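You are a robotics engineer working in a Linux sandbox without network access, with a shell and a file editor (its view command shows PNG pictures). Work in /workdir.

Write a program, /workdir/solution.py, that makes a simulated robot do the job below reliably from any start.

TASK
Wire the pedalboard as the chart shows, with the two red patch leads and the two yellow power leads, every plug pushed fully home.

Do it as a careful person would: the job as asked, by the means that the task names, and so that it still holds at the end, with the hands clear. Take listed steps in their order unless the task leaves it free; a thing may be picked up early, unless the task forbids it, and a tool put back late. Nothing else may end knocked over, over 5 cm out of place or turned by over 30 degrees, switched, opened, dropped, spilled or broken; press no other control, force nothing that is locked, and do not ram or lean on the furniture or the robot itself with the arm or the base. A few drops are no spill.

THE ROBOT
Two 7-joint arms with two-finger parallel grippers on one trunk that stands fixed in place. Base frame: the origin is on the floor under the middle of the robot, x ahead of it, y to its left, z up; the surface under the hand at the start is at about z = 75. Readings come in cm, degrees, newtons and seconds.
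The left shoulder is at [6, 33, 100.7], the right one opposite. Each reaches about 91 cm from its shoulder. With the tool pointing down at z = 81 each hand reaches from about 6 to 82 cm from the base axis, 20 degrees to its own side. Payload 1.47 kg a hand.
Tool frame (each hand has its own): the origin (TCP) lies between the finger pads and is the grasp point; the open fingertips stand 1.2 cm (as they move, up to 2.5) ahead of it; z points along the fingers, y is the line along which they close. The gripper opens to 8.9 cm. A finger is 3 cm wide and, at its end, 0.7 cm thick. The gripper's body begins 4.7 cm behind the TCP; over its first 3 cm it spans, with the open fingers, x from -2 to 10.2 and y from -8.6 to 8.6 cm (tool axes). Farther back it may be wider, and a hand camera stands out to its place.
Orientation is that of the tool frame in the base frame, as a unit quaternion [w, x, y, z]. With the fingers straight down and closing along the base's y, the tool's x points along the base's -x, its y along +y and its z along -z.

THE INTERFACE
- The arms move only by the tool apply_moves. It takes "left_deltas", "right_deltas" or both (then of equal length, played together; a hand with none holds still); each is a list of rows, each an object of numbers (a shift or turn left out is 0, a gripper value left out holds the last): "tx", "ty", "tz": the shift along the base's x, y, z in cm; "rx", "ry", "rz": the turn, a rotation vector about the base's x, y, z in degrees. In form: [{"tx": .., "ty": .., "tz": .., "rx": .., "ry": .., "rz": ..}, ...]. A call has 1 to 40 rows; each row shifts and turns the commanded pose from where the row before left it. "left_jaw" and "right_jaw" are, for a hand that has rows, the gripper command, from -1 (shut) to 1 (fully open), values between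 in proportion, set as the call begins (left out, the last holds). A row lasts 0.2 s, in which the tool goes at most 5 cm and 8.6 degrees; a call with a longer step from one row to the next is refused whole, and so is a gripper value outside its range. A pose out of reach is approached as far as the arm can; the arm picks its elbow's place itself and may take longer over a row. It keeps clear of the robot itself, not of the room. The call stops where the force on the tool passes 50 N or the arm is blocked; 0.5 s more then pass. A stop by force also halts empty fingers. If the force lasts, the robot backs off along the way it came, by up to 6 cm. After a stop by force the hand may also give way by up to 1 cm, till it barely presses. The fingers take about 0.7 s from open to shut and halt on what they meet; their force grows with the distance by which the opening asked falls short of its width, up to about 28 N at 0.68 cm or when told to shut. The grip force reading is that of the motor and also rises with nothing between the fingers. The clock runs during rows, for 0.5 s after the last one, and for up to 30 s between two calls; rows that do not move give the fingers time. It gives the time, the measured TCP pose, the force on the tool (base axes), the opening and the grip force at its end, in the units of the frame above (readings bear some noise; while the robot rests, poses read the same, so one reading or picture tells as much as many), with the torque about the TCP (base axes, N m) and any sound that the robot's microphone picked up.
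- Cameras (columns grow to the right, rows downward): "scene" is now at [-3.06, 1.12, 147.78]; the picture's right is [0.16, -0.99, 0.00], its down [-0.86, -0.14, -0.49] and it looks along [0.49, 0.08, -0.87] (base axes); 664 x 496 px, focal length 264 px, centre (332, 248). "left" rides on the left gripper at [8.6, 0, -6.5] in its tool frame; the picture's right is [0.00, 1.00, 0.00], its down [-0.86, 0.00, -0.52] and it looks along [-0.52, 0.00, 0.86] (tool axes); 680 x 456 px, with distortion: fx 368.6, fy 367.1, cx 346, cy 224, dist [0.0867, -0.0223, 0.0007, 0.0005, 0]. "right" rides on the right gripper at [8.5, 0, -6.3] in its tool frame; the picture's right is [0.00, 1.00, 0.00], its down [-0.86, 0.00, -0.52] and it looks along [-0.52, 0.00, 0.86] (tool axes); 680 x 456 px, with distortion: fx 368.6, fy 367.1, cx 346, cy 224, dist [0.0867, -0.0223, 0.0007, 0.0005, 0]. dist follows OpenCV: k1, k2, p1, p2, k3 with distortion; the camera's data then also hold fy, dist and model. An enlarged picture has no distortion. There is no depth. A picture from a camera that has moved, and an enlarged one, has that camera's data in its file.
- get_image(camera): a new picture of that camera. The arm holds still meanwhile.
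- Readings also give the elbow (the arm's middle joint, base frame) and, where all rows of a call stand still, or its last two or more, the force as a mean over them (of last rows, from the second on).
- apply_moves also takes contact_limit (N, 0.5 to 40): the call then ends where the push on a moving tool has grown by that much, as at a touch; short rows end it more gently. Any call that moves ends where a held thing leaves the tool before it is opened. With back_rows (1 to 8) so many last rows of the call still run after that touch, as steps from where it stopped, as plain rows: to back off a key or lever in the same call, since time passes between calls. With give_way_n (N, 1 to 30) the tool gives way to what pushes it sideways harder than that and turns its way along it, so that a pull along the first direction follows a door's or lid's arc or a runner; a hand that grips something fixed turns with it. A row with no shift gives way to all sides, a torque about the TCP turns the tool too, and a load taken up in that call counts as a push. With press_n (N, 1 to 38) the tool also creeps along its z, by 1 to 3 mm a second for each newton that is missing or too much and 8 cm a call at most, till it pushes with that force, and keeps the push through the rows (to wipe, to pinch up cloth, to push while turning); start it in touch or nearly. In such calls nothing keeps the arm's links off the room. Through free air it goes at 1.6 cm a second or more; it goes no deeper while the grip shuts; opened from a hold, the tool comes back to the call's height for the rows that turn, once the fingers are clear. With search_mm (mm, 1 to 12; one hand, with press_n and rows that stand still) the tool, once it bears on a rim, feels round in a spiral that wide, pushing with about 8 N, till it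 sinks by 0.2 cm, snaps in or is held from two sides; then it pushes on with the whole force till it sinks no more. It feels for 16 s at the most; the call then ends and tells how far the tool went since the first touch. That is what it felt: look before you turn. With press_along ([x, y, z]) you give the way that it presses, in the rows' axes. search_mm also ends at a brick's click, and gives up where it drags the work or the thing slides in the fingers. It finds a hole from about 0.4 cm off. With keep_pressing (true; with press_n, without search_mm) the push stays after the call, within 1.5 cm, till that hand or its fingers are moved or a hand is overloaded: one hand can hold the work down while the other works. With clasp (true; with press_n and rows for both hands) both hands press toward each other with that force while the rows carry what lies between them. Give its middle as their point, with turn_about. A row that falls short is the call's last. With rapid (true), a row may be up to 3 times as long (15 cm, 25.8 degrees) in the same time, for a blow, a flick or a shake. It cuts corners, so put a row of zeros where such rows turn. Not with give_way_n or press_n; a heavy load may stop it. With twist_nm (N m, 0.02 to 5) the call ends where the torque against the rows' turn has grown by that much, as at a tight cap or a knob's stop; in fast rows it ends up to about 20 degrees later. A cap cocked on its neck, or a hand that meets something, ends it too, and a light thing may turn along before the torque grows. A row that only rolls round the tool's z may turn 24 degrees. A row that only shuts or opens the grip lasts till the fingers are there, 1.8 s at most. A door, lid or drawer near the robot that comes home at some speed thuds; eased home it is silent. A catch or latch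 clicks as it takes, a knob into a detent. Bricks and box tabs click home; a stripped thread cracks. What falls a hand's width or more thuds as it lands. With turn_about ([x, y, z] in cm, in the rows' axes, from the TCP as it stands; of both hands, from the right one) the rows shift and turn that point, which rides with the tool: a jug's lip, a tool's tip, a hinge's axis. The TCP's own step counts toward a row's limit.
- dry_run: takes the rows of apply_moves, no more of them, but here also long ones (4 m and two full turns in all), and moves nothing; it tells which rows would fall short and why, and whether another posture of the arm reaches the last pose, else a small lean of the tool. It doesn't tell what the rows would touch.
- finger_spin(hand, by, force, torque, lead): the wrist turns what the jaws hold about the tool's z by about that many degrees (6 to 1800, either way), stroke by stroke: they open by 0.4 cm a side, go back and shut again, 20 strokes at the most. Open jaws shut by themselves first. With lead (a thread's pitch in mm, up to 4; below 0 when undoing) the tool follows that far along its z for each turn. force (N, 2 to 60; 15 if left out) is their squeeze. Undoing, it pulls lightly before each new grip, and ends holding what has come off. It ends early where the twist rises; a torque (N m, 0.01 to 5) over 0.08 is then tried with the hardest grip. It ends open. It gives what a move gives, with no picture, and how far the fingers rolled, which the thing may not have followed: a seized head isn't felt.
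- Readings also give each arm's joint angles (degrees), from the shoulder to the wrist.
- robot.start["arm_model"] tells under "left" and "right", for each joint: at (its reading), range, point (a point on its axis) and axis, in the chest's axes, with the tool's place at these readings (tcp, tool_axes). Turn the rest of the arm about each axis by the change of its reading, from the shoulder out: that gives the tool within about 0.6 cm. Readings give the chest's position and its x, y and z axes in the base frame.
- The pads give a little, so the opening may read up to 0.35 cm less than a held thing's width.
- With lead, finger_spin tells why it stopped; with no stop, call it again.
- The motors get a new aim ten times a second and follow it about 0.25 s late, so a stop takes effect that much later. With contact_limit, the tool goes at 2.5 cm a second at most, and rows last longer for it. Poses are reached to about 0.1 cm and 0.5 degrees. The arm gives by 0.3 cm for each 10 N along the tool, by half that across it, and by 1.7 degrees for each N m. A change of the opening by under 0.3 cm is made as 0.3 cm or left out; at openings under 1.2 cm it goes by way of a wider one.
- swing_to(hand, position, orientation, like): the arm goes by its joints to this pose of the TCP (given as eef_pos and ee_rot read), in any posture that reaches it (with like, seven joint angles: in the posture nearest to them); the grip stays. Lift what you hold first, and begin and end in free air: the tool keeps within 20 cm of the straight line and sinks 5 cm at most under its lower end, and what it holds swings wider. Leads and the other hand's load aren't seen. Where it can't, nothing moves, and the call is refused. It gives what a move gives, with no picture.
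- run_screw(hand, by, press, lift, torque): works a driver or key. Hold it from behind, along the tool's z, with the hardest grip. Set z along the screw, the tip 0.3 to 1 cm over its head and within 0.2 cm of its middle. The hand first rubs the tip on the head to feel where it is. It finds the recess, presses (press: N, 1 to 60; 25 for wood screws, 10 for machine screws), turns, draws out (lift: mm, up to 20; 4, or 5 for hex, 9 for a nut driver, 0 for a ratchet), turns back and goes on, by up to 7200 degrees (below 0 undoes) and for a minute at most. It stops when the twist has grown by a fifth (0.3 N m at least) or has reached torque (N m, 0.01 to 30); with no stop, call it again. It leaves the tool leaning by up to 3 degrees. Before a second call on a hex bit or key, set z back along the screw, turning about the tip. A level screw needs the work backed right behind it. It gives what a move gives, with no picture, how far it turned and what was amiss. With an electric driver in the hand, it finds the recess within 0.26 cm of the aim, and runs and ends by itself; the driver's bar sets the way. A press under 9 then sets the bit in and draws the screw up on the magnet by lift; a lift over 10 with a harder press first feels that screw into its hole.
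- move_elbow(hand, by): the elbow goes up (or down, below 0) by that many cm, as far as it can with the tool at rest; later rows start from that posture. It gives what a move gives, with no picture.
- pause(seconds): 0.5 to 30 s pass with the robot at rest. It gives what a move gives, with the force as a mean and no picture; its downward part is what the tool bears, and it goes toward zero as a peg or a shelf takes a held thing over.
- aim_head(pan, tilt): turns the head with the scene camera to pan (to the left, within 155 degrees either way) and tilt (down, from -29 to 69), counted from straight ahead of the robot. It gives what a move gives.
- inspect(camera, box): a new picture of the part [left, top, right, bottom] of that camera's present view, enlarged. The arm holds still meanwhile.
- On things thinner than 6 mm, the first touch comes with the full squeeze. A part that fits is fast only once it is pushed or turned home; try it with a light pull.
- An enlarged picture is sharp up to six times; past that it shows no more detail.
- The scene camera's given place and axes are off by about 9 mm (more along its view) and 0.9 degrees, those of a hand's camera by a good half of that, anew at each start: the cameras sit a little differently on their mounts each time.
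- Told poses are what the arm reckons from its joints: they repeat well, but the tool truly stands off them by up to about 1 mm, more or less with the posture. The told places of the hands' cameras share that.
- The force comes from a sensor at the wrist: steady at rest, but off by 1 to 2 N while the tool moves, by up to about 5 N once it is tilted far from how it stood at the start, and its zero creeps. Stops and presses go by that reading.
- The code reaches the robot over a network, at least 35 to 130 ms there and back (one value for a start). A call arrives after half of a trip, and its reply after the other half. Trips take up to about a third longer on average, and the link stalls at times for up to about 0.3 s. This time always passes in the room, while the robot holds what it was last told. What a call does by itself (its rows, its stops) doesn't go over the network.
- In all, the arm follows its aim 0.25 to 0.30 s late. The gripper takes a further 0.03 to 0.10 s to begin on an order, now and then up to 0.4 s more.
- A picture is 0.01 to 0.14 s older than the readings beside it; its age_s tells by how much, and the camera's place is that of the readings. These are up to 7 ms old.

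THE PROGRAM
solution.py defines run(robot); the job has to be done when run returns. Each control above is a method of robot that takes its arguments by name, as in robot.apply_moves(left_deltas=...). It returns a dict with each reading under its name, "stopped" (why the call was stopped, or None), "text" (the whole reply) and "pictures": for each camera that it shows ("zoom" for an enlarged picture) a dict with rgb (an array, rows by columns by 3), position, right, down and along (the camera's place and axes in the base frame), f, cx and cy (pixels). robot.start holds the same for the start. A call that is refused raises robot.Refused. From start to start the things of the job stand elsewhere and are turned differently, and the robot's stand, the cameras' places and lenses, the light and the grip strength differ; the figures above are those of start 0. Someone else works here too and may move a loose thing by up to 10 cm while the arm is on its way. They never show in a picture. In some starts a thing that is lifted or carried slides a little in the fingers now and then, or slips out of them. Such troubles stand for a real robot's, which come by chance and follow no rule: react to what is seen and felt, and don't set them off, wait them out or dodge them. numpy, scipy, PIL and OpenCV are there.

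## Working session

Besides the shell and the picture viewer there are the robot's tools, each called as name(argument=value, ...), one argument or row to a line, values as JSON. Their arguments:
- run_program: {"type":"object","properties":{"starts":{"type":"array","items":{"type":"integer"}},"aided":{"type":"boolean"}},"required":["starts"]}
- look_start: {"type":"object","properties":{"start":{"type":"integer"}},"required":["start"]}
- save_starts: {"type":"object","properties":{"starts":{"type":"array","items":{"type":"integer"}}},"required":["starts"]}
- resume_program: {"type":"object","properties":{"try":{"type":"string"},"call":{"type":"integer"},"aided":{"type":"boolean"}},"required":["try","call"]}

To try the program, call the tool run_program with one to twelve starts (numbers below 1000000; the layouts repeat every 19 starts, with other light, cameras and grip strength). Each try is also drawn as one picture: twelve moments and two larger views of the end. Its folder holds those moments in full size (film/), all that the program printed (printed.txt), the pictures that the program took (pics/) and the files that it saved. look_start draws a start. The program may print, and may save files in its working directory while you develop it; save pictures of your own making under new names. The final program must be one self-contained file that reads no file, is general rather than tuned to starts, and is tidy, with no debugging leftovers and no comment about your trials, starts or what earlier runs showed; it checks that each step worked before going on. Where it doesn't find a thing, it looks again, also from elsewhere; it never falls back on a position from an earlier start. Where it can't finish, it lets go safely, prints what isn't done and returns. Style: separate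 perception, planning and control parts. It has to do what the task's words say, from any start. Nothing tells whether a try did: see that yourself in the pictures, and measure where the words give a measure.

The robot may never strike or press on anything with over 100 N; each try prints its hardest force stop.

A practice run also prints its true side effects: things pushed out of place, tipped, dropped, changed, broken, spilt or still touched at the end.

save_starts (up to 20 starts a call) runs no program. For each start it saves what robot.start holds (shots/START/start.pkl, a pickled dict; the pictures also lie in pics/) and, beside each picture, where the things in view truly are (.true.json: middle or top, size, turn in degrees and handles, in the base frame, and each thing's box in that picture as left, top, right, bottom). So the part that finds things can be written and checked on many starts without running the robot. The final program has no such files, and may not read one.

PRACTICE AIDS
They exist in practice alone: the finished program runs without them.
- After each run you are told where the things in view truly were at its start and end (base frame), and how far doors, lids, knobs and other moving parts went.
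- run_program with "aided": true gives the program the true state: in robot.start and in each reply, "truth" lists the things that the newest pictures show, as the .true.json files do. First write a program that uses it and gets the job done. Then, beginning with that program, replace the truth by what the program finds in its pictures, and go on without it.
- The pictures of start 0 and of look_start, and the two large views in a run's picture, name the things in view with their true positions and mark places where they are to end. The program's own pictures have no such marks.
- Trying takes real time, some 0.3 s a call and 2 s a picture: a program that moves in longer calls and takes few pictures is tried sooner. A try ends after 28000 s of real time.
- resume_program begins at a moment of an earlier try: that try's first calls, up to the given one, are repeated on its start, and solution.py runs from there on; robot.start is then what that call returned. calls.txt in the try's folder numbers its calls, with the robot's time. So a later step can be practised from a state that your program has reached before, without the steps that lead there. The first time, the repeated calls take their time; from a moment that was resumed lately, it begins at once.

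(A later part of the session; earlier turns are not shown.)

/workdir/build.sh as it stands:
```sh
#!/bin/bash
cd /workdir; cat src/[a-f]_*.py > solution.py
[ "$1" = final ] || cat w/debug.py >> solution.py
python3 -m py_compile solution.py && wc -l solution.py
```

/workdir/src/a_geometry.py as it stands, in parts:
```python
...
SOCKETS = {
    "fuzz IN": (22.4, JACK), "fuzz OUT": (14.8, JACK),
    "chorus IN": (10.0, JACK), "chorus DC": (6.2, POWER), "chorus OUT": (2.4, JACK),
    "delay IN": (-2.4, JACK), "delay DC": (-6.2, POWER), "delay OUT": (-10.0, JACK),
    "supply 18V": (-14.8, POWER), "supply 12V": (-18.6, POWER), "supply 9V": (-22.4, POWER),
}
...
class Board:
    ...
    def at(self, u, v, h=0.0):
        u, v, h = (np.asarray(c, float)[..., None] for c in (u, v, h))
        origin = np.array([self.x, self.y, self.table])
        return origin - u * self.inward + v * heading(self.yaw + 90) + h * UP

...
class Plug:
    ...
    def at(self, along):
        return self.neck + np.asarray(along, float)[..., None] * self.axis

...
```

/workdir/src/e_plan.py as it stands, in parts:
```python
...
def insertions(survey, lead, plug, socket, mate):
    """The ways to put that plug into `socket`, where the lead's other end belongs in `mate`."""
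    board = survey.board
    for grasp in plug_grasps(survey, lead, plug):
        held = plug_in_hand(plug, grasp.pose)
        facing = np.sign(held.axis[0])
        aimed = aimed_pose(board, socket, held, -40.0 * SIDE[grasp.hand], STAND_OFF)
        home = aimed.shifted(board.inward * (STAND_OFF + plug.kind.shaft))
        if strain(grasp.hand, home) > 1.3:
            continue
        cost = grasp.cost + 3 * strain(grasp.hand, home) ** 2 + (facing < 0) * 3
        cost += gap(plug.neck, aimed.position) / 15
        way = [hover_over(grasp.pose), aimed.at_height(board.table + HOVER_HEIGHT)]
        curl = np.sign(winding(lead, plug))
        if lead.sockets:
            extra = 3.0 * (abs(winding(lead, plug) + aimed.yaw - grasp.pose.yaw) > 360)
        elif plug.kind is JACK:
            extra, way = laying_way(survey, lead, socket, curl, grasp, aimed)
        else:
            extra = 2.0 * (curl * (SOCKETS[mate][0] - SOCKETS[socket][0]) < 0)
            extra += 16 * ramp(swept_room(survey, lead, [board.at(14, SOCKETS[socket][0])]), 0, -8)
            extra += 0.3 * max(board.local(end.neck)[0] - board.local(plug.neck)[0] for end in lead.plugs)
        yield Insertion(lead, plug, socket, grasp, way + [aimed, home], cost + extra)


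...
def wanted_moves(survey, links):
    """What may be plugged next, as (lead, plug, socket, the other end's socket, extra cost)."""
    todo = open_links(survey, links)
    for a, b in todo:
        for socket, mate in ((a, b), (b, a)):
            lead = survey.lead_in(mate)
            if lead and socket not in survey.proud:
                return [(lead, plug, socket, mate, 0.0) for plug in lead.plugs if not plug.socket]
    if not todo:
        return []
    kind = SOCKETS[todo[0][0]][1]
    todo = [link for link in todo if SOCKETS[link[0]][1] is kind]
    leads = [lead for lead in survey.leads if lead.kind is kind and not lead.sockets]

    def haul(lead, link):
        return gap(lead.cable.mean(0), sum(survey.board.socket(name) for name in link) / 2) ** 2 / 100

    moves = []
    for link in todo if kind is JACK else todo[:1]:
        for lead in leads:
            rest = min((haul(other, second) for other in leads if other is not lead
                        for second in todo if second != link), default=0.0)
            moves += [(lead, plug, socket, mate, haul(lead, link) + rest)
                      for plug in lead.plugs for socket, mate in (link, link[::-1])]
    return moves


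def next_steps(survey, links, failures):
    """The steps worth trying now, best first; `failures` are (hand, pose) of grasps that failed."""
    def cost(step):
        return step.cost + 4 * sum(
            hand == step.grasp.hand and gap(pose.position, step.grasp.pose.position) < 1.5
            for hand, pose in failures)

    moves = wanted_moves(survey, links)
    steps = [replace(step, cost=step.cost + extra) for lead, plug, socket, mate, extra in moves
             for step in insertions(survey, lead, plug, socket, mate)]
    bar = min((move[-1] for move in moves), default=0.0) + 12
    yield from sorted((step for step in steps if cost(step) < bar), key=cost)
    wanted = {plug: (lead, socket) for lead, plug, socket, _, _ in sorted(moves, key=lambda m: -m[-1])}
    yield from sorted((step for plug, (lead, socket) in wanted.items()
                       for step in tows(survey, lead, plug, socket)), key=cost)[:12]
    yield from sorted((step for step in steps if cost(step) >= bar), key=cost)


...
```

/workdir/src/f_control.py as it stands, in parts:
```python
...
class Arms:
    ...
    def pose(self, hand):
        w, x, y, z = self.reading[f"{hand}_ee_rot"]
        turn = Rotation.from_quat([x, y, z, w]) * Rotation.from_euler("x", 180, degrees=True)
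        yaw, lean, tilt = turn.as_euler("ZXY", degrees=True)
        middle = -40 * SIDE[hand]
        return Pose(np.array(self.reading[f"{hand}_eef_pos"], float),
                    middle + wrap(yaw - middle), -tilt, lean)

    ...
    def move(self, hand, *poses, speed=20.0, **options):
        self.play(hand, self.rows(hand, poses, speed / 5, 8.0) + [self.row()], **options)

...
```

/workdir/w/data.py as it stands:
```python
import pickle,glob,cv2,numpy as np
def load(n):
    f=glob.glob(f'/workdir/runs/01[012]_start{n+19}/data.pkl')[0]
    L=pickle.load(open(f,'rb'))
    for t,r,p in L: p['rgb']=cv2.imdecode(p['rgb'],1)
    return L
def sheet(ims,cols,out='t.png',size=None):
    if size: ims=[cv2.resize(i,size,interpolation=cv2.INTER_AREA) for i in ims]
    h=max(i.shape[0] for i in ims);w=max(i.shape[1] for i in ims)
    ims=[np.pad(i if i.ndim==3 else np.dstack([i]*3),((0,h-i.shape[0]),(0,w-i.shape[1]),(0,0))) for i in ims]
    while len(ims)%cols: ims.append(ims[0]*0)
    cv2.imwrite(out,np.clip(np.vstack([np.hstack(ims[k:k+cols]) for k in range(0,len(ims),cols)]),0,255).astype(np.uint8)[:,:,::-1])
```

```bash
cd /workdir && python3 - <<'E'
def sub(p,a,b,n=1):
    s=open(p).read(); assert a in s,(p,a); open(p,'w').write(s.replace(a,b) if n==0 else s.replace(a,b,n))
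P='src/e_plan.py'
sub(P,"[board.at(14, SOCKETS[socket][0])]","board.at([8, 26], SOCKETS[socket][0])")
sub(P,'''                      for plug in lead.plugs for socket, mate in (link, link[::-1])]
    return moves
''','''                      for plug in lead.plugs for socket, mate in (link, link[::-1])]
    least = min((move[-1] for move in moves), default=0.0)
    return [(*move[:-1], move[-1] - least) for move in moves]
''')
sub(P,'''    bar = min((move[-1] for move in moves), default=0.0) + 12
''','''    bar = 12
''')
E
./build.sh; python3 w/p1.py runs/014_start38/sv0[6].pkl runs/014_start55/sv0[57].pkl
```

```text
1529 solution.py
s/014_start38/sv06.pkl ['r:fuzz OUT-chorus IN', 'r:chorus OUT-delay IN', 'y:(21.7,5.9,91)-(19.4,5.4,110)', 'y:(11.5,23.3,-82)-(14.5,23.1,-67)'] 1.7 6.1
     Tow left [21.8  2.6] -89->[19.5  0.6] -89 c2.1 | Tow right [21.8  2.6] 91->[19.5  0.6] 91 c2.2 | Tow left [21.8  2.1] -89->[19.5  0.1] -89 c2.2
s/014_start55/sv05.pkl ['r:fuzz OUT-chorus IN', 'r:chorus OUT-delay IN', 'y:(23.9,8.3,-84)-(18.2,9.2,-79)', 'y:(23.7,-3.4,100)-(17.8,-2.6,99)'] 1.5 0.0
     INS (23.7,-3.4,100)->delay DC right 98 c1.2 | INS (23.7,-3.4,100)->delay DC left 98 c2.1 | INS (17.8,-2.6,99)->supply 12V right 97 c3.1
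s/014_start55/sv07.pkl ['r:fuzz OUT-chorus IN', 'r:chorus OUT-delay IN', 'y:delay DC-supply 12V', 'y:(24.0,8.3,-83)-(18.2,9.3,-80)'] 1.5 0.0
     INS (18.2,9.3,-80)->chorus DC left -83 c2.6 | INS (24.0,8.3,-83)->supply 9V right -86 c2.6 | INS (18.2,9.3,-80)->chorus DC right -83 c2.8
```

run_program(
  starts=[57,58,59,60,61,62,63,64,65,66,67,68],
  aided=true,
)

```text
start 57: the program ran to its end; ended at 577 s after 359 calls; force stops 0; side effects: none; picture: runs/015_start57/film.png
truly, at the start (base frame, cm): red patch lead middle [37.6, 11.5, 75.4]; jack plug middle [41.1, 2.5, 75.7], turned -177.0 degrees; jack plug middle [35.1, 2.1, 75.7], turned -177.0 degrees; red patch lead middle [36.2, -21.4, 75.4]; jack plug middle [35.4, -11.8, 75.7], turned -13.0 degrees; jack plug middle [41.3, -13.1, 75.7], turned -13.0 degrees; yellow power lead middle [26.6, 23.4, 75.2]; power plug middle [31.1, 12.5, 75.5], turned -172.0 degrees; power plug middle [25.2, 11.7, 75.5], turned -172.0 degrees; yellow power lead middle [27.3, -14.0, 75.2]; power plug middle [23.8, -2.7, 75.5], turned 3.0 degrees; power plug middle [29.8, -2.4, 75.5], turned 3.0 degrees; pedalboard middle [52.0, -8.0, 79.7], turned -86.0 degrees; orange key switch middle [49.1, -47.8, 76.5], turned -90.0 degrees; purple key switch middle [40.7, -47.8, 76.5], turned -180.0 degrees; switch rack middle [44.9, -50.0, 75.5], turned -90.0 degrees
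truly, at the end (base frame, cm): red patch lead middle [36.0, 2.7, 79.5]; jack plug middle [44.7, 1.6, 80.4], turned -87.0 degrees; jack plug middle [44.3, 6.3, 80.4], turned -86.0 degrees; red patch lead middle [36.7, -8.4, 79.1]; jack plug middle [45.4, -10.8, 80.4], turned -87.0 degrees; jack plug middle [45.2, -6.0, 80.4], turned -85.0 degrees; yellow power lead middle [39.7, -16.8, 80.0]; power plug middle [44.2, -2.3, 80.4], turned -85.0 degrees; power plug middle [46.1, -30.8, 80.4], turned -86.0 degrees; yellow power lead middle [36.8, -22.9, 78.4]; power plug middle [45.1, -14.6, 80.4], turned -86.0 degrees; power plug middle [45.9, -27.0, 80.4], turned -87.0 degrees; purple key switch middle [40.7, -47.8, 76.5], turned -180.0 degrees; blue key switch middle [44.9, -52.2, 76.5], turned 0.0 degrees; switch rack middle [44.9, -50.0, 75.5], turned -90.0 degrees; orange key switch middle [49.1, -47.8, 76.5], turned -90.0 degrees

start 58: the program ran to its end; ended at 200 s after 121 calls; force stops 0; side effects: none; picture: runs/015_start58/film.png
truly, at the start (base frame, cm): red patch lead middle [52.5, 12.6, 75.4]; jack plug middle [53.3, 2.9, 75.7], turned 167.0 degrees; jack plug middle [47.5, 4.3, 75.7], turned 167.0 degrees; red patch lead middle [52.2, -27.6, 75.4]; jack plug middle [45.9, -20.2, 75.7], turned 22.0 degrees; jack plug middle [51.4, -18.0, 75.7], turned 23.0 degrees; yellow power lead middle [46.5, 0.1, 75.2]; power plug middle [53.1, -10.4, 75.5], turned 176.0 degrees; power plug middle [47.1, -10.0, 75.5], turned 176.0 degrees; yellow power lead middle [37.1, -23.8, 75.2]; power plug middle [35.2, -12.1, 75.5], turned -6.0 degrees; power plug middle [41.2, -12.7, 75.5], turned -6.0 degrees; pedalboard middle [63.8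, -7.7, 79.7], turned -91.0 degrees; purple key switch middle [50.7, -52.8, 76.5], turned -180.0 degrees; orange key switch middle [59.1, -52.8, 76.5], turned -90.0 degrees
truly, at the end (base frame, cm): red patch lead middle [52.4, 12.6, 75.4]; jack plug middle [53.3, 2.9, 75.7], turned 167.0 degrees; jack plug middle [47.5, 4.2, 75.7], turned 168.0 degrees; red patch lead middle [47.7, -12.0, 77.7]; jack plug middle [57.1, -10.0, 80.4], turned -91.0 degrees; jack plug middle [56.0, -11.0, 75.7], turned -66.0 degrees; yellow power lead middle [50.6, 1.3, 75.6]; power plug middle [62.8, 2.2, 75.5], turned 126.0 degrees; power plug middle [50.8, -9.4, 75.5], turned 21.0 degrees; yellow power lead middle [37.1, -23.8, 75.2]; power plug middle [35.2, -12.1, 75.5], turned -6.0 degrees; power plug middle [41.2, -12.7, 75.5], turned -6.0 degrees; purple key switch middle [50.7, -52.8, 76.5], turned -180.0 degrees; blue key switch middle [54.9, -57.2, 76.5], turned 0.0 degrees; switch rack middle [54.9, -55.0, 75.5], turned -90.0 degrees; orange key switch middle [59.1, -52.8, 76.5], turned -90.0 degrees
no step

start 59: the program ran to its end; ended at 341 s after 201 calls; force stops 0; side effects: none; picture: runs/015_start59/film.png
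truly, at the start (base frame, cm): red patch lead middle [41.2, 9.7, 75.4]; jack plug middle [42.3, 0.1, 75.7], turned 169.0 degrees; jack plug middle [36.4, 1.3, 75.7], turned 169.0 degrees; red patch lead middle [42.3, -23.0, 75.4]; jack plug middle [36.8, -15.0, 75.7], turned 16.0 degrees; jack plug middle [42.6, -13.4, 75.7], turned 16.0 degrees; yellow power lead middle [27.5, 1.1, 75.2]; power plug middle [28.6, -10.3, 75.5], turned 177.0 degrees; power plug middle [22.6, -10.0, 75.5], turned 177.0 degrees; yellow power lead middle [26.9, -12.3, 75.3]; power plug middle [23.4, -0.8, 75.5], turned -2.0 degrees; power plug middle [29.4, -1.0, 75.5], turned -2.0 degrees; pedalboard middle [53.7, -2.6, 79.7], turned -89.0 degrees; purple key switch middle [40.7, -47.8, 76.5], turned -180.0 degrees; orange key switch middle [49.1, -47.8, 76.5], turned -90.0 degrees; switch rack middle [44.9, -50.0, 75.5], turned -90.0 degrees
truly, at the end (base frame, cm): red patch lead middle [40.1, 6.9, 80.0]; jack plug middle [46.9, 7.2, 80.4], turned -88.0 degrees; jack plug middle [46.7, 12.0, 80.4], turned -88.0 degrees; red patch lead middle [38.1, -7.9, 77.4]; jack plug middle [47.2, -5.2, 80.4], turned -88.0 degrees; jack plug middle [45.6, -5.7, 75.7], turned -53.0 degrees; yellow power lead middle [27.5, 1.1, 75.2]; power plug middle [28.6, -10.3, 75.5], turned 177.0 degrees; power plug middle [22.6, -10.0, 75.5], turned 177.0 degrees; yellow power lead middle [26.9, -12.3, 75.3]; power plug middle [23.4, -0.8, 75.5], turned -2.0 degrees; power plug middle [29.4, -1.0, 75.5], turned -2.0 degrees; purple key switch middle [40.7, -47.8, 76.5], turned -180.0 degrees; blue key switch middle [44.9, -52.2, 76.5], turned 0.0 degrees; switch rack middle [44.9, -50.0, 75.5],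 turned -90.0 degrees; orange key switch middle [49.1, -47.8, 76.5], turned -90.0 degrees
no step

start 60: the program crashed; ended at 19 s after 14 calls; force stops 0; side effects: none; picture: runs/015_start60/film.png
truly, at the start (base frame, cm): red patch lead middle [47.0, 34.4, 75.4]; jack plug middle [48.3, 24.8, 75.7], turned 169.0 degrees; jack plug middle [42.4, 25.9, 75.7], turned 169.0 degrees; red patch lead middle [41.4, -11.2, 75.4]; jack plug middle [41.2, -1.5, 75.7], turned -17.0 degrees; jack plug middle [46.9, -3.3, 75.7], turned -17.0 degrees; yellow power lead middle [31.6, 26.7, 75.2]; power plug middle [37.6, 16.5, 75.5], turned -165.0 degrees; power plug middle [31.8, 14.9, 75.5], turned -165.0 degrees; yellow power lead middle [40.4, 5.6, 75.2]; power plug middle [41.9, 17.1, 75.5], turned -17.0 degrees; power plug middle [47.6, 15.3, 75.5], turned -17.0 degrees; pedalboard middle [58.4, 13.8, 79.7], turned -89.0 degrees; purple key switch middle [45.7, -32.8, 76.5], turned -180.0 degrees; orange key switch middle [54.1, -32.8, 76.5], turned -90.0 degrees
truly, at the end (base frame, cm): red patch lead middle [47.0, 34.4, 75.4]; jack plug middle [48.3, 24.8, 75.7], turned 169.0 degrees; jack plug middle [42.4, 25.9, 75.7], turned 169.0 degrees; red patch lead middle [41.4, -11.2, 75.4]; jack plug middle [41.2, -1.5, 75.7], turned -17.0 degrees; jack plug middle [46.9, -3.3, 75.7], turned -17.0 degrees; yellow power lead middle [31.6, 26.7, 75.2]; power plug middle [37.6, 16.5, 75.5], turned -165.0 degrees; power plug middle [31.8, 14.9, 75.5], turned -165.0 degrees; yellow power lead middle [40.4, 5.6, 75.2]; power plug middle [41.9, 17.1, 75.5], turned -17.0 degrees; power plug middle [47.6, 15.3, 75.5], turned -17.0 degrees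; keypad case middle [50.9, -51.0, 76.7], turned -90.0 degrees; purple key switch middle [45.7, -32.8, 76.5], turned -180.0 degrees; blue key switch middle [49.9, -37.2, 76.5], turned 0.0 degrees; switch rack middle [49.9, -35.0, 75.5], turned -90.0 degrees
Traceback (most recent call last):
  File "solution.py", line 1529, in run
    _run(_Spy(robot)); L("END real %.0f s" % (_time.time() - _S["t0"]))
    ~~~~^^^^^^^^^^^^^
  File "solution.py", line 1439, in run
    Job(robot).work()
    ~~~~~~~~~~~~~~~^^
  File "solution.py", line 1418, in work
    self.prepare()
    ~~~~~~~~~~~~^^
  File "solution.py", line 1309, in prepare
    self.eyes.seek_board()
    ~~~~~~~~~~~~~~~~~~~~^^
  File "solution.py", line 1212, in seek_board
    raise Trouble("the pedalboard isn't in view")
<run_path>.Trouble: the pedalboard isn't in view

start 61: the program ran to its end; ended at 475 s after 289 calls; force stops 0; side effects: none; picture: runs/015_start61/film.png
truly, at the start (base frame, cm): red patch lead middle [41.7, 21.4, 75.4]; jack plug middle [45.3, 12.5, 75.7], turned -176.0 degrees; jack plug middle [39.4, 12.1, 75.7], turned -176.0 degrees; red patch lead middle [42.8, -19.0, 75.4]; jack plug middle [39.2, -10.0, 75.7], turned 3.0 degrees; jack plug middle [45.3, -9.7, 75.7], turned 3.0 degrees; yellow power lead middle [31.4, 16.6, 75.2]; power plug middle [35.7, 5.5, 75.5], turned -173.0 degrees; power plug middle [29.7, 4.9, 75.5], turned -173.0 degrees; yellow power lead middle [41.8, -7.3, 75.2]; power plug middle [39.8, 4.4, 75.5], turned -5.0 degrees; power plug middle [45.8, 3.9, 75.5], turned -5.0 degrees; pedalboard middle [56.6, -1.6, 79.7], turned -94.0 degrees; purple key switch middle [45.7, -42.8, 76.5], turned -180.0 degrees; orange key switch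 middle [54.1, -42.8, 76.5], turned -90.0 degrees; wiring chart middle [81.0, -4.9, 88.3], turned -87.0 degrees
truly, at the end (base frame, cm): red patch lead middle [42.5, 10.4, 79.1]; jack plug middle [50.6, 8.9, 80.4], turned -94.0 degrees; jack plug middle [50.8, 13.6, 80.4], turned -93.0 degrees; red patch lead middle [42.0, 0.8, 79.0]; jack plug middle [49.7, -3.5, 80.4], turned -94.0 degrees; jack plug middle [50.1, 1.2, 80.4], turned -93.0 degrees; yellow power lead middle [37.5, -12.8, 77.9]; power plug middle [48.8, -7.3, 80.4], turned -94.0 degrees; power plug middle [48.0, -19.6, 80.4], turned -94.0 degrees; yellow power lead middle [42.9, -21.5, 75.3]; power plug middle [53.0, -16.6, 75.6], turned 109.0 degrees; power plug middle [51.8, -14.7, 75.5], turned 111.0 degrees; purple key switch middle [45.7, -42.8, 76.5], turned -180.0 degrees; blue key switch middle [49.9, -47.2, 76.5], turned 0.0 degrees; switch rack middle [49.9, -45.0, 75.5], turned -90.0 degrees; orange key switch middle [54.1, -42.8, 76.5], turned -90.0 degrees
no step

start 62: the program crashed; ended at 266 s after 171 calls; force stops 0; side effects: pedal power b on the floor; pedal board was pushed out of place; pedal board is still touched; pedal patch b is still touched; pedal patch lead is still touched; picture: runs/015_start62/film.png
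truly, at the start (base frame, cm): red patch lead middle [36.3, 13.3, 75.4]; jack plug middle [40.6, 4.7, 75.7], turned -172.0 degrees; jack plug middle [34.7, 3.8, 75.7], turned -172.0 degrees; red patch lead middle [35.9, -26.3, 75.5]; jack plug middle [36.8, -16.7, 75.7], turned -23.0 degrees; jack plug middle [42.2, -19.0, 75.7], turned -23.0 degrees; yellow power lead middle [25.6, 13.4, 75.2]; power plug middle [29.4, 2.2, 75.5], turned -176.0 degrees; power plug middle [23.4, 1.8, 75.5], turned -176.0 degrees; yellow power lead middle [32.0, -22.4, 75.2]; power plug middle [24.8, -13.1, 75.5], turned 22.0 degrees; power plug middle [30.2, -10.6, 75.5], turned 23.0 degrees; pedalboard middle [52.9, -8.4, 79.7], turned -91.0 degrees
truly, at the end (base frame, cm): red patch lead middle [43.1, 47.4, 88.2]; jack plug middle [45.2, 40.1, 85.3], turned -147.0 degrees; jack plug middle [49.6, 41.8, 85.5], turned -160.0 degrees; red patch lead middle [29.8, 43.7, 98.1]; jack plug middle [33.5, 35.8, 85.0], turned -167.0 degrees; jack plug middle [31.1, 48.5, 110.6], turned -88.0 degrees; yellow power lead middle [22.2, 21.0, 67.4]; power plug middle [34.7, 15.3, 75.5], turned -122.0 degrees; power plug middle [19.7, 20.6, 49.0], turned 176.0 degrees; pedalboard middle [37.9, 31.5, 80.9], turned -159.0 degrees; purple key switch middle [40.7, -52.8, 76.5], turned -180.0 degrees; blue key switch middle [44.9, -57.2, 76.5], turned 0.0 degrees; switch rack middle [44.9, -55.0, 75.5], turned -90.0 degrees; orange key switch middle [49.1, -52.8, 76.5], turned -90.0 degrees; keypad case middle [45.9, -71.0, 76.7], turned -90.0 degrees
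Traceback (most recent call last):
  File "solution.py", line 1529, in run
    _run(_Spy(robot)); L("END real %.0f s" % (_time.time() - _S["t0"]))
    ~~~~^^^^^^^^^^^^^
  File "solution.py", line 1439, in run
    Job(robot).work()
    ~~~~~~~~~~~~~~~^^
  File "solution.py", line 1420, in work
    survey = self.eyes.survey(self.known)
  File "solution.py", line 1275, in survey
    raise Trouble("the sockets aren't in view")
<run_path>.Trouble: the sockets aren't in view

start 63: the program ran to its end; ended at 214 s after 114 calls; force stops 0; side effects: none; picture: runs/015_start63/film.png
truly, at the start (base frame, cm): red patch lead middle [39.9, 12.7, 75.4]; jack plug middle [42.2, 3.3, 75.7], turned 176.0 degrees; jack plug middle [36.2, 3.8, 75.7], turned 176.0 degrees; red patch lead middle [41.6, -25.8, 75.4]; jack plug middle [36.1, -17.8, 75.7], turned 17.0 degrees; jack plug middle [41.8, -16.1, 75.7], turned 17.0 degrees; yellow power lead middle [33.1, 16.0, 75.2]; power plug middle [29.1, 4.8, 75.5], turned 146.0 degrees; power plug middle [24.2, 8.2, 75.5], turned 146.0 degrees; yellow power lead middle [23.1, -12.8, 75.2]; power plug middle [23.2, -0.9, 75.5], turned -15.0 degrees; power plug middle [28.9, -2.5, 75.5], turned -15.0 degrees; pedalboard middle [52.3, -1.0, 79.7], turned -90.0 degrees
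truly, at the end (base frame, cm): red patch lead middle [33.6, 14.3, 77.7]; jack plug middle [36.9, 22.7, 75.7], turned -51.0 degrees; jack plug middle [45.4, 13.8, 80.4], turned -89.0 degrees; red patch lead middle [41.6, -25.8, 75.4]; jack plug middle [36.1, -17.8, 75.7], turned 17.0 degrees; jack plug middle [41.8, -16.1, 75.7], turned 17.0 degrees; yellow power lead middle [33.0, 17.1, 75.2]; power plug middle [28.2, 6.8, 75.5], turned 143.0 degrees; power plug middle [26.7, 7.6, 75.5], turned 160.0 degrees; yellow power lead middle [23.1, -12.8, 75.2]; power plug middle [23.2, -0.9, 75.5], turned -15.0 degrees; power plug middle [28.9, -2.5, 75.5], turned -15.0 degrees; purple key switch middle [40.7, -47.8, 76.5], turned -180.0 degrees; blue key switch middle [44.9, -52.2, 76.5], turned 0.0 degrees; switch rack middle [44.9, -50.0, 75.5], turned -90.0 degrees; orange key switch middle [49.1, -47.8, 76.5], turned -90.0 degrees
no step

start 64: the program ran to its end; ended at 554 s after 339 calls; force stops 0; side effects: none; picture: runs/015_start64/film.png
truly, at the start (base frame, cm): red patch lead middle [39.2, 29.5, 75.4]; jack plug middle [40.0, 19.9, 75.7], turned 167.0 degrees; jack plug middle [34.2, 21.2, 75.7], turned 167.0 degrees; red patch lead middle [38.7, -7.2, 75.4]; jack plug middle [34.5, 1.5, 75.7], turned 8.0 degrees; jack plug middle [40.5, 2.3, 75.7], turned 8.0 degrees; yellow power lead middle [29.5, 25.1, 75.2]; power plug middle [30.1, 13.3, 75.5], turned 168.0 degrees; power plug middle [24.2, 14.6, 75.5], turned 168.0 degrees; yellow power lead middle [22.8, -8.9, 75.2]; power plug middle [24.0, 2.9, 75.5], turned -20.0 degrees; power plug middle [29.6, 0.8, 75.5], turned -20.0 degrees; pedalboard middle [52.1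, 9.3, 79.7], turned -95.0 degrees; purple key switch middle [40.7, -37.8, 76.5], turned -180.0 degrees; orange key switch middle [49.1, -37.8, 76.5], turned -90.0 degrees; switch rack middle [44.9, -40.0, 75.5], turned -90.0 degrees
truly, at the end (base frame, cm): red patch lead middle [38.4, 21.4, 79.1]; jack plug middle [46.3, 19.8, 80.4], turned -95.0 degrees; jack plug middle [46.6, 24.6, 80.4], turned -94.0 degrees; red patch lead middle [37.6, 11.8, 78.9]; jack plug middle [45.3, 7.5, 80.4], turned -95.0 degrees; jack plug middle [45.6, 12.2, 80.4], turned -94.0 degrees; yellow power lead middle [38.8, 2.7, 80.2]; power plug middle [45.2, 16.1, 80.4], turned -95.0 degrees; power plug middle [43.0, -12.4, 80.4], turned -95.0 degrees; yellow power lead middle [33.0, -1.5, 77.9]; power plug middle [44.3, 3.7, 80.4], turned -95.0 degrees; power plug middle [43.3, -8.6, 80.4], turned -95.0 degrees; purple key switch middle [40.7, -37.8, 76.5], turned -180.0 degrees; blue key switch middle [44.9, -42.2, 76.5], turned 0.0 degrees; keypad case middle [45.9, -56.0, 76.7], turned -90.0 degrees; switch rack middle [44.9, -40.0, 75.5], turned -90.0 degrees

start 65: the program ran to its end; ended at 299 s after 182 calls; force stops 0; side effects: none; picture: runs/015_start65/film.png
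truly, at the start (base frame, cm): red patch lead middle [41.2, 32.5, 75.4]; jack plug middle [43.3, 23.0, 75.7], turned 174.0 degrees; jack plug middle [37.3, 23.6, 75.7], turned 174.0 degrees; red patch lead middle [39.7, -17.2, 75.4]; jack plug middle [36.6, -8.0, 75.7], turned 1.0 degrees; jack plug middle [42.6, -8.0, 75.7], turned 1.0 degrees; yellow power lead middle [32.8, 30.4, 75.2]; power plug middle [31.1, 18.7, 75.5], turned 157.0 degrees; power plug middle [25.5, 21.1, 75.5], turned 157.0 degrees; yellow power lead middle [29.3, -8.1, 75.2]; power plug middle [26.8, 3.4, 75.5], turned -2.0 degrees; power plug middle [32.8, 3.2, 75.5], turned -2.0 degrees; pedalboard middle [53.4, 9.7, 79.7], turned -89.0 degrees; wiring chart middle [75.7, 9.9, 88.3], turned -86.0 degrees
truly, at the end (base frame, cm): red patch lead middle [38.1, 20.3, 80.4]; jack plug middle [45.0, 20.2, 80.4], turned -93.0 degrees; jack plug middle [45.3, 25.0, 80.4], turned -92.0 degrees; red patch lead middle [33.9, 4.8, 77.6]; jack plug middle [44.5, 7.8, 80.4], turned -92.0 degrees; jack plug middle [33.9, 9.3, 75.7], turned -5.0 degrees; yellow power lead middle [32.8, 30.4, 75.2]; power plug middle [31.1, 18.7, 75.5], turned 157.0 degrees; power plug middle [25.5, 21.1, 75.5], turned 157.0 degrees; yellow power lead middle [29.4, -8.1, 75.2]; power plug middle [26.8, 3.4, 75.5], turned -2.0 degrees; power plug middle [32.9, 3.2, 75.5], turned -3.0 degrees; purple key switch middle [40.7, -37.8, 76.5], turned -180.0 degrees; blue key switch middle [44.9, -42.2, 76.5], turned 0.0 degrees; keypad case middle [45.9, -56.0, 76.7], turned -90.0 degrees; switch rack middle [44.9, -40.0, 75.5], turned -90.0 degrees
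no step

start 66: the program ran to its end; ended at 484 s after 287 calls; force stops 0; side effects: none; picture: runs/015_start66/film.png
truly, at the start (base frame, cm): red patch lead middle [53.9, 19.2, 75.4]; jack plug middle [55.8, 9.7, 75.7], turned 173.0 degrees; jack plug middle [49.8, 10.5, 75.7], turned 173.0 degrees; red patch lead middle [53.4, -11.7, 75.4]; jack plug middle [49.7, -2.7, 75.7], turned 4.0 degrees; jack plug middle [55.7, -2.3, 75.7], turned 4.0 degrees; yellow power lead middle [37.2, 24.1, 75.2]; power plug middle [45.0, 15.3, 75.5], turned -153.0 degrees; power plug middle [39.7, 12.5, 75.5], turned -153.0 degrees; yellow power lead middle [48.9, -24.7, 75.2]; power plug middle [42.4, -14.8, 75.5], turned 18.0 degrees; power plug middle [48.1, -12.9, 75.5], turned 18.0 degrees; pedalboard middle [65.3, -2.7, 79.7], turned -91.0 degrees
truly, at the end (base frame, cm): red patch lead middle [50.6, 8.6, 79.1]; jack plug middle [58.7, 7.5, 80.4], turned -91.0 degrees; jack plug middle [58.8, 12.2, 80.4], turned -90.0 degrees; red patch lead middle [50.9, -0.6, 79.3]; jack plug middle [58.5, -4.9, 80.4], turned -91.0 degrees; jack plug middle [58.6, -0.2, 80.4], turned -91.0 degrees; yellow power lead middle [35.6, 18.6, 56.4]; power plug middle [35.3, 20.1, 35.6], turned 123.0 degrees; power plug middle [34.9, 19.1, 77.3], turned -51.0 degrees; yellow power lead middle [49.2, -16.8, 78.5]; power plug middle [57.7, -8.8, 80.4], turned -90.0 degrees; power plug middle [57.5, -21.1, 80.5], turned -91.0 degrees; purple key switch middle [55.7, -42.8, 76.5], turned -180.0 degrees; blue key switch middle [59.9, -47.2, 76.5], turned 0.0 degrees; switch rack middle [59.9, -45.0, 75.5], turned -90.0 degrees
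no step

start 67: the program crashed; ended at 19 s after 14 calls; force stops 0; side effects: none; picture: runs/015_start67/film.png
truly, at the start (base frame, cm): red patch lead middle [46.5, 34.8, 75.4]; jack plug middle [50.0, 25.8, 75.7], turned -177.0 degrees; jack plug middle [44.1, 25.4, 75.7], turned -177.0 degrees; red patch lead middle [48.3, -5.8, 75.4]; jack plug middle [44.5, 3.1, 75.7], turned 5.0 degrees; jack plug middle [50.5, 3.6, 75.7], turned 5.0 degrees; yellow power lead middle [49.0, 24.8, 75.2]; power plug middle [47.4, 13.1, 75.5], turned 157.0 degrees; power plug middle [41.9, 15.4, 75.5], turned 157.0 degrees; yellow power lead middle [38.6, -4.8, 75.2]; power plug middle [35.3, 6.5, 75.5], turned 1.0 degrees; power plug middle [41.3, 6.7, 75.5], turned 1.0 degrees; pedalboard middle [62.7, 13.4, 79.7], turned -86.0 degrees; purple key switch middle [50.7, -32.8, 76.5], turned -180.0 degrees; orange key switch middle [59.1, -32.8, 76.5], turned -90.0 degrees; switch rack middle [54.9, -35.0, 75.5], turned -90.0 degrees
truly, at the end (base frame, cm): red patch lead middle [46.5, 34.8, 75.4]; jack plug middle [50.0, 25.8, 75.7], turned -177.0 degrees; jack plug middle [44.1, 25.4, 75.7], turned -177.0 degrees; red patch lead middle [48.3, -5.8, 75.4]; jack plug middle [44.5, 3.1, 75.7], turned 5.0 degrees; jack plug middle [50.5, 3.6, 75.7], turned 5.0 degrees; yellow power lead middle [49.0, 24.8, 75.2]; power plug middle [47.4, 13.1, 75.5], turned 157.0 degrees; power plug middle [41.9, 15.4, 75.5], turned 157.0 degrees; yellow power lead middle [38.6, -4.8, 75.2]; power plug middle [35.3, 6.5, 75.5], turned 1.0 degrees; power plug middle [41.3, 6.7, 75.5], turned 1.0 degrees; purple key switch middle [50.7, -32.8, 76.5], turned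 -180.0 degrees; keypad case middle [55.9, -51.0, 76.7], turned -90.0 degrees; blue key switch middle [54.9, -37.2, 76.5], turned 0.0 degrees; switch rack middle [54.9, -35.0, 75.5], turned -90.0 degrees
Traceback (most recent call last):
  File "solution.py", line 1529, in run
    _run(_Spy(robot)); L("END real %.0f s" % (_time.time() - _S["t0"]))
    ~~~~^^^^^^^^^^^^^
  File "solution.py", line 1439, in run
    Job(robot).work()
    ~~~~~~~~~~~~~~~^^
  File "solution.py", line 1418, in work
    self.prepare()
    ~~~~~~~~~~~~^^
  File "solution.py", line 1309, in prepare
    self.eyes.seek_board()
    ~~~~~~~~~~~~~~~~~~~~^^
  File "solution.py", line 1212, in seek_board
    raise Trouble("the pedalboard isn't in view")
<run_path>.Trouble: the pedalboard isn't in view

start 68: the program ran to its end; ended at 585 s after 349 calls; force stops 0; side effects: none; picture: runs/015_start68/film.png
truly, at the start (base frame, cm): red patch lead middle [42.5, 7.8, 75.4]; jack plug middle [45.2, -1.5, 75.7], turned 178.0 degrees; jack plug middle [39.2, -1.2, 75.7], turned 178.0 degrees; red patch lead middle [41.3, -23.0, 75.4]; jack plug middle [40.0, -13.4, 75.7], turned -11.0 degrees; jack plug middle [45.9, -14.6, 75.7], turned -11.0 degrees; yellow power lead middle [37.4, 18.9, 75.2]; power plug middle [36.6, 7.1, 75.5], turned 161.0 degrees; power plug middle [30.9, 9.0, 75.5], turned 161.0 degrees; yellow power lead middle [26.7, -20.2, 75.1]; power plug middle [29.5, -8.7, 75.5], turned -29.0 degrees; power plug middle [34.8, -11.6, 75.5], turned -29.0 degrees; pedalboard middle [57.7, -9.7, 79.7], turned -84.0 degrees; purple key switch middle [45.7, -52.8, 76.5], turned -180.0 degrees
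truly, at the end (base frame, cm): red patch lead middle [43.1, -1.5, 79.8]; jack plug middle [50.0, -0.4, 80.4], turned -85.0 degrees; jack plug middle [49.5, 4.3, 80.4], turned -83.0 degrees; red patch lead middle [43.0, -9.6, 79.0]; jack plug middle [51.2, -12.8, 80.4], turned -85.0 degrees; jack plug middle [50.8, -8.0, 80.4], turned -83.0 degrees; yellow power lead middle [45.7, -19.5, 79.6]; power plug middle [49.7, -4.4, 80.4], turned -83.0 degrees; power plug middle [52.7, -32.7, 80.4], turned -84.0 degrees; yellow power lead middle [44.0, -25.6, 77.8]; power plug middle [51.0, -16.7, 80.4], turned -83.0 degrees; power plug middle [52.3, -29.0, 80.4], turned -84.0 degrees; purple key switch middle [45.7, -52.8, 76.5], turned -180.0 degrees; blue key switch middle [49.9, -57.2, 76.5], turned 0.0 degrees; switch rack middle [49.9, -55.0, 75.5], turned -90.0 degrees; orange key switch middle [54.1, -52.8, 76.5], turned -90.0 degrees
```

```bash
cd /workdir; cat > w/lg.sh <<'E'
#!/bin/bash
# short log
for d in "$@"; do echo "=== $d"; grep -v -e '    carry' -e '^CAL' -e '  close (' $d/log.txt | sed -e 's/board [-0-9. ]*\[/[/' -e "s/'//g" -e 's/ | .*//' -e 's/; the commanded pose.*//' -e 's/ {.*//' -e 's/ via .*//' | uniq | cut -c1-${W:-170}; done
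E
chmod +x w/lg.sh; w/lg.sh runs/015_start{58,59,62,63,65} | grep -v '  dry'; grep -h dry runs/015_start{58,59,63,65}/log.txt | cut -c1-230 | sort | uniq -c | sort -rn | head -8
```

```text
=== runs/015_start58
VARIANT [2]
SURVEY 1 call 38 t 69.4 [r:(10.4,-15.3,116)-(4.9,-12.9,115), r:(4.0,12.9,-101)-(9.9,14.1,-103), y:(22.5,-6.1,89)-(16.4,-6.5,89), y:(10.5,-1.6,-96)-(4.5,-1.9,-96)]
INSERT (10.4,-15.3,116) -> delay IN right yaw 114->-1 open 2.8 cost 5.6
  held 1 truth-prior [ 0.25  0.04 -0.05] tilt 94 yaw -1 w 1.32
  push False n 19 peak 22.4 end(u,v,h) [-1.8   0.02 -0.04]
  held 2 truth-prior [ 0.21 -0.03  0.14] tilt 90 yaw 1 w 1.32
  push True n 17 peak 18.1 end(u,v,h) [-2.86  0.02  0.09]
SURVEY 2 call 100 t 154.0 [r:delay IN-(6.1,0.2,89), r:(4.0,12.9,-100)-(9.9,14.1,-102), y:(22.5,-6.1,89)-(16.4,-6.5,89), y:(8.1,-1.0,-99)-(5.4,-1.5,-112)]
TOW right [ 7.31 -6.82  2.62] yaw 67 -> [ 13.2  -11.25   2.62] cost 8.6
  [105] ["stopped in row 7 (right hand): the force on the tool changed by as much as was asked
  TROUBLE 105 right hand: stopped in row 7 (right hand): the force on the tool changed by as much as was asked
SURVEY 3 call 109 t 172.4 [r:delay IN-(7.2,-2.7,105), r:(4.0,12.9,-101)-(9.9,14.1,-102), y:(22.5,-6.1,89)-(16.4,-6.5,89), y:(4.5,-2.5,-100)]
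TOW left [ 8.28 -6.32  2.62] yaw -135 -> [11.28 -7.73  2.62] cost 4.8
SURVEY 4 call 121 t 200.0 [r:delay IN, r:(4.0,12.9,-100), y:(22.4,-6.1,89)-(16.5,-6.5,89), y:(7.2,-1.1,-68)]
END real 263 s
=== runs/015_start59
VARIANT [2]
SURVEY 1 call 38 t 68.4 [r:(4.8,5.4,-103)-(10.6,6.7,-103), r:(10.4,-14.5,106)-(4.6,-12.9,106), y:(18.2,1.1,88)-(24.1,1.5,88), y:(25.0,-5.6,-96)-(19.0,-6.1,-95)]
INSERT (10.6,6.7,-103) -> fuzz OUT left yaw -102->1 open 2.8 cost 2.9
  held 1 truth-prior [ 0.3  -0.04  0.03] tilt 90 yaw -0 w 1.36
  push True n 17 peak 18.5 end(u,v,h) [-2.74  0.02  0.  ]
SURVEY 2 call 78 t 130.4 [r:fuzz OUT-(4.6,14.0,-54), r:(10.4,-14.5,106)-(4.6,-12.9,106), y:(24.1,1.4,88)-(18.2,1.1,88), y:(19.0,-6.1,-96)-(25.0,-5.7,-96)]
TOW right [ 8.03 18.37  2.62] yaw 138 -> [17.61 20.37  2.62] cost 4.1
  [88] ["stopped in row 5 (right hand): the force on the tool changed by as much as was asked
  TROUBLE 88 right hand: stopped in row 5 (right hand): the force on the tool changed by as much as was asked
SURVEY 3 call 94 t 164.1 [r:fuzz OUT-(7.5,21.2,-4), r:(10.4,-14.5,106)-(4.6,-12.9,106), y:(18.2,1.1,88)-(24.1,1.4,88), y:(19.0,-6.1,-95)-(25.0,-5.7,-96)]
INSERT (7.5,21.2,-4) -> chorus IN right yaw 176->181 open 2.8 cost 6.0
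  held 2 truth-prior [0.12 0.07 0.08] tilt 90 yaw -0 w 1.32
  push True n 21 peak 20.1 end(u,v,h) [-3.23  0.07 -0.01]
SURVEY 4 call 135 t 227.2 [r:fuzz OUT-chorus IN, r:(4.6,-12.9,106)-(10.4,-14.5,106), y:(24.1,1.4,87)-(18.2,1.1,88), y:(25.0,-5.6,-97)-(19.0,-6.1,-95)]
INSERT (10.4,-14.5,106) -> delay IN right yaw 108->1 open 2.8 cost 4.1
  held 3 truth-prior [ 0.09 -0.03 -0.03] tilt 90 yaw -0 w 1.36
  push True n 19 peak 20.1 end(u,v,h) [-3.1   0.03 -0.05]
SURVEY 5 call 175 t 283.4 [r:fuzz OUT-chorus IN, r:delay IN-(3.8,-1.9,48), y:(24.3,1.5,87)-(18.3,1.2,87), y:(19.2,-6.0,-95)-(25.1,-5.5,-96)]
TOW left [ 7.81 -5.65  2.62] yaw -136 -> [13.78 -4.66  2.62] cost 5.3
SURVEY 6 call 189 t 313.6 [r:fuzz OUT-chorus IN, r:delay IN-(4.2,-1.2,59), y:(24.3,1.6,87)-(18.3,1.2,88), y:(19.2,-6.0,-96)-(25.1,-5.6,-96)]
TOW left [ 7.13 -5.93  2.62] yaw -125 -> [12.59 -7.28  2.62] cost 4.9
SURVEY 7 call 201 t 341.2 [r:fuzz OUT-chorus IN, r:delay IN, y:(24.3,1.6,87)-(18.3,1.2,88), y:(25.1,-5.6,-95)-(19.1,-6.0,-96)]
END real 332 s
=== runs/015_start62
VARIANT [1]
SURVEY 1 call 38 t 67.9 [r:(12.7,14.3,-81)-(6.7,15.2,-83), r:(10.8,-10.7,70)-(5.4,-13.0,68), y:(21.5,-6.1,115)-(16.1,-3.5,116), y:(23.6,10.9,-86)-(17.6,11.4,-87)]
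INSERT (12.7,14.3,-81) -> fuzz OUT left yaw -82->0 open 2.8 cost 0.3
  held 1 truth-prior [ 0.28  0.02 -0.02] tilt 90 yaw 0 w 1.37
  push True n 15 peak 11.8 end(u,v,h) [-2.71 -0.05  0.  ]
SURVEY 2 call 74 t 123.4 [r:fuzz OUT-(12.4,27.5,71), r:(10.8,-10.7,70)-(5.4,-13.0,69), y:(21.5,-6.1,114)-(16.1,-3.5,116), y:(23.6,10.9,-86)-(17.6,11.4,-87)]
INSERT (12.4,27.5,71) -> chorus IN left yaw 70->0 open 2.8 cost 1.2
  held 2 truth-prior [0.17 0.02 0.02] tilt 90 yaw -0 w 1.37
  push True n 17 peak 15.1 end(u,v,h) [-2.9  -0.04 -0.02]
SURVEY 3 call 115 t 183.0 [r:fuzz OUT-chorus IN, r:(10.8,-10.7,70)-(5.4,-13.0,69), y:(21.5,-6.1,115)-(16.1,-3.5,116), y:(23.6,10.9,-86)-(17.6,11.4,-87)]
INSERT (10.8,-10.7,70) -> delay IN right yaw 70->0 open 2.2 cost 3.1
  held 3 truth-prior [ 0.18  0.05 -0.02] tilt 91 yaw -0 w 1.32
  push True n 17 peak 15.6 end(u,v,h) [-2.82 -0.03 -0.08]
SURVEY 4 call 155 t 236.9 [r:fuzz OUT-chorus IN, r:delay IN-(13.0,-14.9,-75), y:(21.5,-6.1,115)-(16.2,-3.4,115), y:(23.6,10.9,-86)-(17.6,11.4,-87)]
TOW left [13.64 -1.99  2.62] yaw -149 -> [9.93 2.1  2.62] cost 12.7
  [164] [heard: thud, thud]
  TROUBLE 171 the sockets arent in view
=== runs/015_start63
VARIANT [2]
SURVEY 1 call 38 t 68.6 [r:(9.8,7.3,-96)-(3.8,6.8,-95), r:(9.5,-19.2,108)-(3.7,-17.5,108), y:(21.3,10.3,-125)-(16.3,6.9,-126), y:(23.3,-0.8,75)-(17.5,-2.4,76)]
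INSERT (9.8,7.3,-96) -> fuzz OUT left yaw -95->0 open 2.8 cost 2.6
  held 1 truth-prior [ 0.23 -0.01  0.12] tilt 90 yaw 1 w 1.36
  push True n 17 peak 17.3 end(u,v,h) [-2.67 -0.13 -0.05]
SURVEY 2 call 78 t 131.3 [r:fuzz OUT-(5.0,13.5,-62), r:(9.5,-19.2,108)-(3.7,-17.5,108), y:(21.3,10.3,-125)-(16.4,6.9,-125), y:(23.3,-0.8,75)-(17.5,-2.4,76)]
TOW right [ 9.77 20.54  2.62] yaw 153 -> [14.33 15.65  2.62] cost 11.3
  TROUBLE 84 the fingers shut to 0.0 cm, not on the cable alone
SURVEY 3 call 88 t 155.0 [r:fuzz OUT-(4.3,14.2,-60), r:(9.5,-19.2,108)-(3.7,-17.5,108), y:(16.1,7.3,-126)-(21.3,10.3,-125), y:(23.3,-0.8,75)-(17.5,-2.4,76)]
TOW left [10.91 20.89  2.62] yaw -178 -> [16.19 12.22  2.62] cost 14.3
  [96] ["stopped in row 7 (left hand): the force on the tool changed by as much as was asked
  TROUBLE 96 left hand: stopped in row 7 (left hand): the force on the tool changed by as much as was asked
SURVEY 4 call 101 t 182.5 [r:fuzz OUT-(3.2,14.9,-49), r:(3.7,-17.5,108)-(9.5,-19.2,108), y:(21.3,10.3,-125)-(16.4,7.5,-132), y:(23.3,-0.8,75)-(17.5,-2.4,76)]
TOW right [ 5.78 17.27  2.62] yaw 148 -> [12.37  4.76  2.62] cost 8.9
  [108] ["stopped in row 2 (right hand): the force on the tool changed by as much as was asked
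  TROUBLE 108 right hand: stopped in row 2 (right hand): the force on the tool changed by as much as was asked
SURVEY 5 call 114 t 213.7 [r:fuzz OUT-(10.7,22.4,39), r:(9.5,-19.2,108)-(3.7,-17.5,108), y:(23.3,-0.8,75)-(17.5,-2.4,76), y:(18.4,9.6,-108)-(17.0,8.6,-125)]
END real 224 s
=== runs/015_start65
VARIANT [2]
SURVEY 1 call 38 t 68.1 [r:(5.2,-19.8,91)-(11.2,-19.7,91), r:(3.4,16.2,-98)-(9.3,16.9,-98), y:(21.0,13.2,-114)-(15.5,10.7,-116), y:(20.7,-6.6,87)-(14.7,-7.0,89)]
INSERT (9.3,16.9,-98) -> fuzz OUT left yaw -97->1 open 2.8 cost 3.0
  held 1 truth-prior [ 0.07  0.02 -0.09] tilt 92 yaw 1 w 1.31
  push True n 17 peak 17.1 end(u,v,h) [-2.94  0.02 -0.13]
SURVEY 2 call 75 t 126.3 [r:fuzz OUT-(4.6,13.8,-58), r:(5.2,-19.8,91)-(11.2,-19.7,91), y:(21.0,13.2,-115)-(15.5,10.7,-116), y:(20.7,-6.6,87)-(14.7,-7.0,89)]
TOW right [ 7.11 17.75  2.62] yaw 131 -> [12.14  6.53  2.62] cost 9.5
  [82] ["stopped in row 6 (right hand): the force on the tool changed by as much as was asked
  TROUBLE 82 right hand: stopped in row 6 (right hand): the force on the tool changed by as much as was asked
  [83] ["stopped in row 2 (right hand): the force on the tool changed by as much as was asked
  TROUBLE 83 right hand: stopped in row 2 (right hand): the force on the tool changed by as much as was asked
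SURVEY 3 call 88 t 158.1 [r:fuzz OUT-(12.1,11.4,-105), r:(5.2,-19.8,91)-(11.2,-19.7,91), y:(21.0,13.2,-114)-(15.5,10.7,-115), y:(20.7,-6.6,87)-(14.7,-7.0,89)]
INSERT (12.1,11.4,-105) -> chorus IN left yaw -104->1 open 2.8 cost 2.2
  held 2 truth-prior [0.17 0.01 0.03] tilt 89 yaw 1 w 1.37
  push True n 17 peak 18.1 end(u,v,h) [-2.73  0.04 -0.04]
SURVEY 4 call 126 t 213.2 [r:fuzz OUT-chorus IN, r:(5.2,-19.8,91)-(11.2,-19.7,91), y:(21.0,13.2,-114)-(15.5,10.7,-116), y:(20.7,-6.7,87)-(14.7,-7.0,89)]
INSERT (11.2,-19.7,91) -> delay IN left yaw 92->1 open 2.8 cost 3.7
  held 3 truth-prior [ 0.21 -0.05  0.02] tilt 90 yaw 0 w 1.37
  push True n 18 peak 17.0 end(u,v,h) [-2.85  0.   -0.01]
SURVEY 5 call 165 t 267.5 [r:fuzz OUT-chorus IN, r:delay IN-(3.8,-1.7,46), y:(21.0,13.2,-114)-(15.5,10.7,-115), y:(20.7,-6.7,87)-(14.7,-7.0,87)]
TOW left [ 7.72 -5.54  2.62] yaw -138 -> [19.75 -0.16  2.62] cost 6.2
  [172] ["stopped in row 5 (left hand): the force on the tool changed by as much as was asked
  TROUBLE 172 left hand: stopped in row 5 (left hand): the force on the tool changed by as much as was asked
SURVEY 6 call 182 t 298.8 [r:fuzz OUT-chorus IN, r:delay IN-(11.3,-3.5,92), y:(14.1,9.0,-111)-(19.8,11.1,-111), y:(18.2,-8.7,92)-(12.1,-8.6,90)]
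END real 328 s
```

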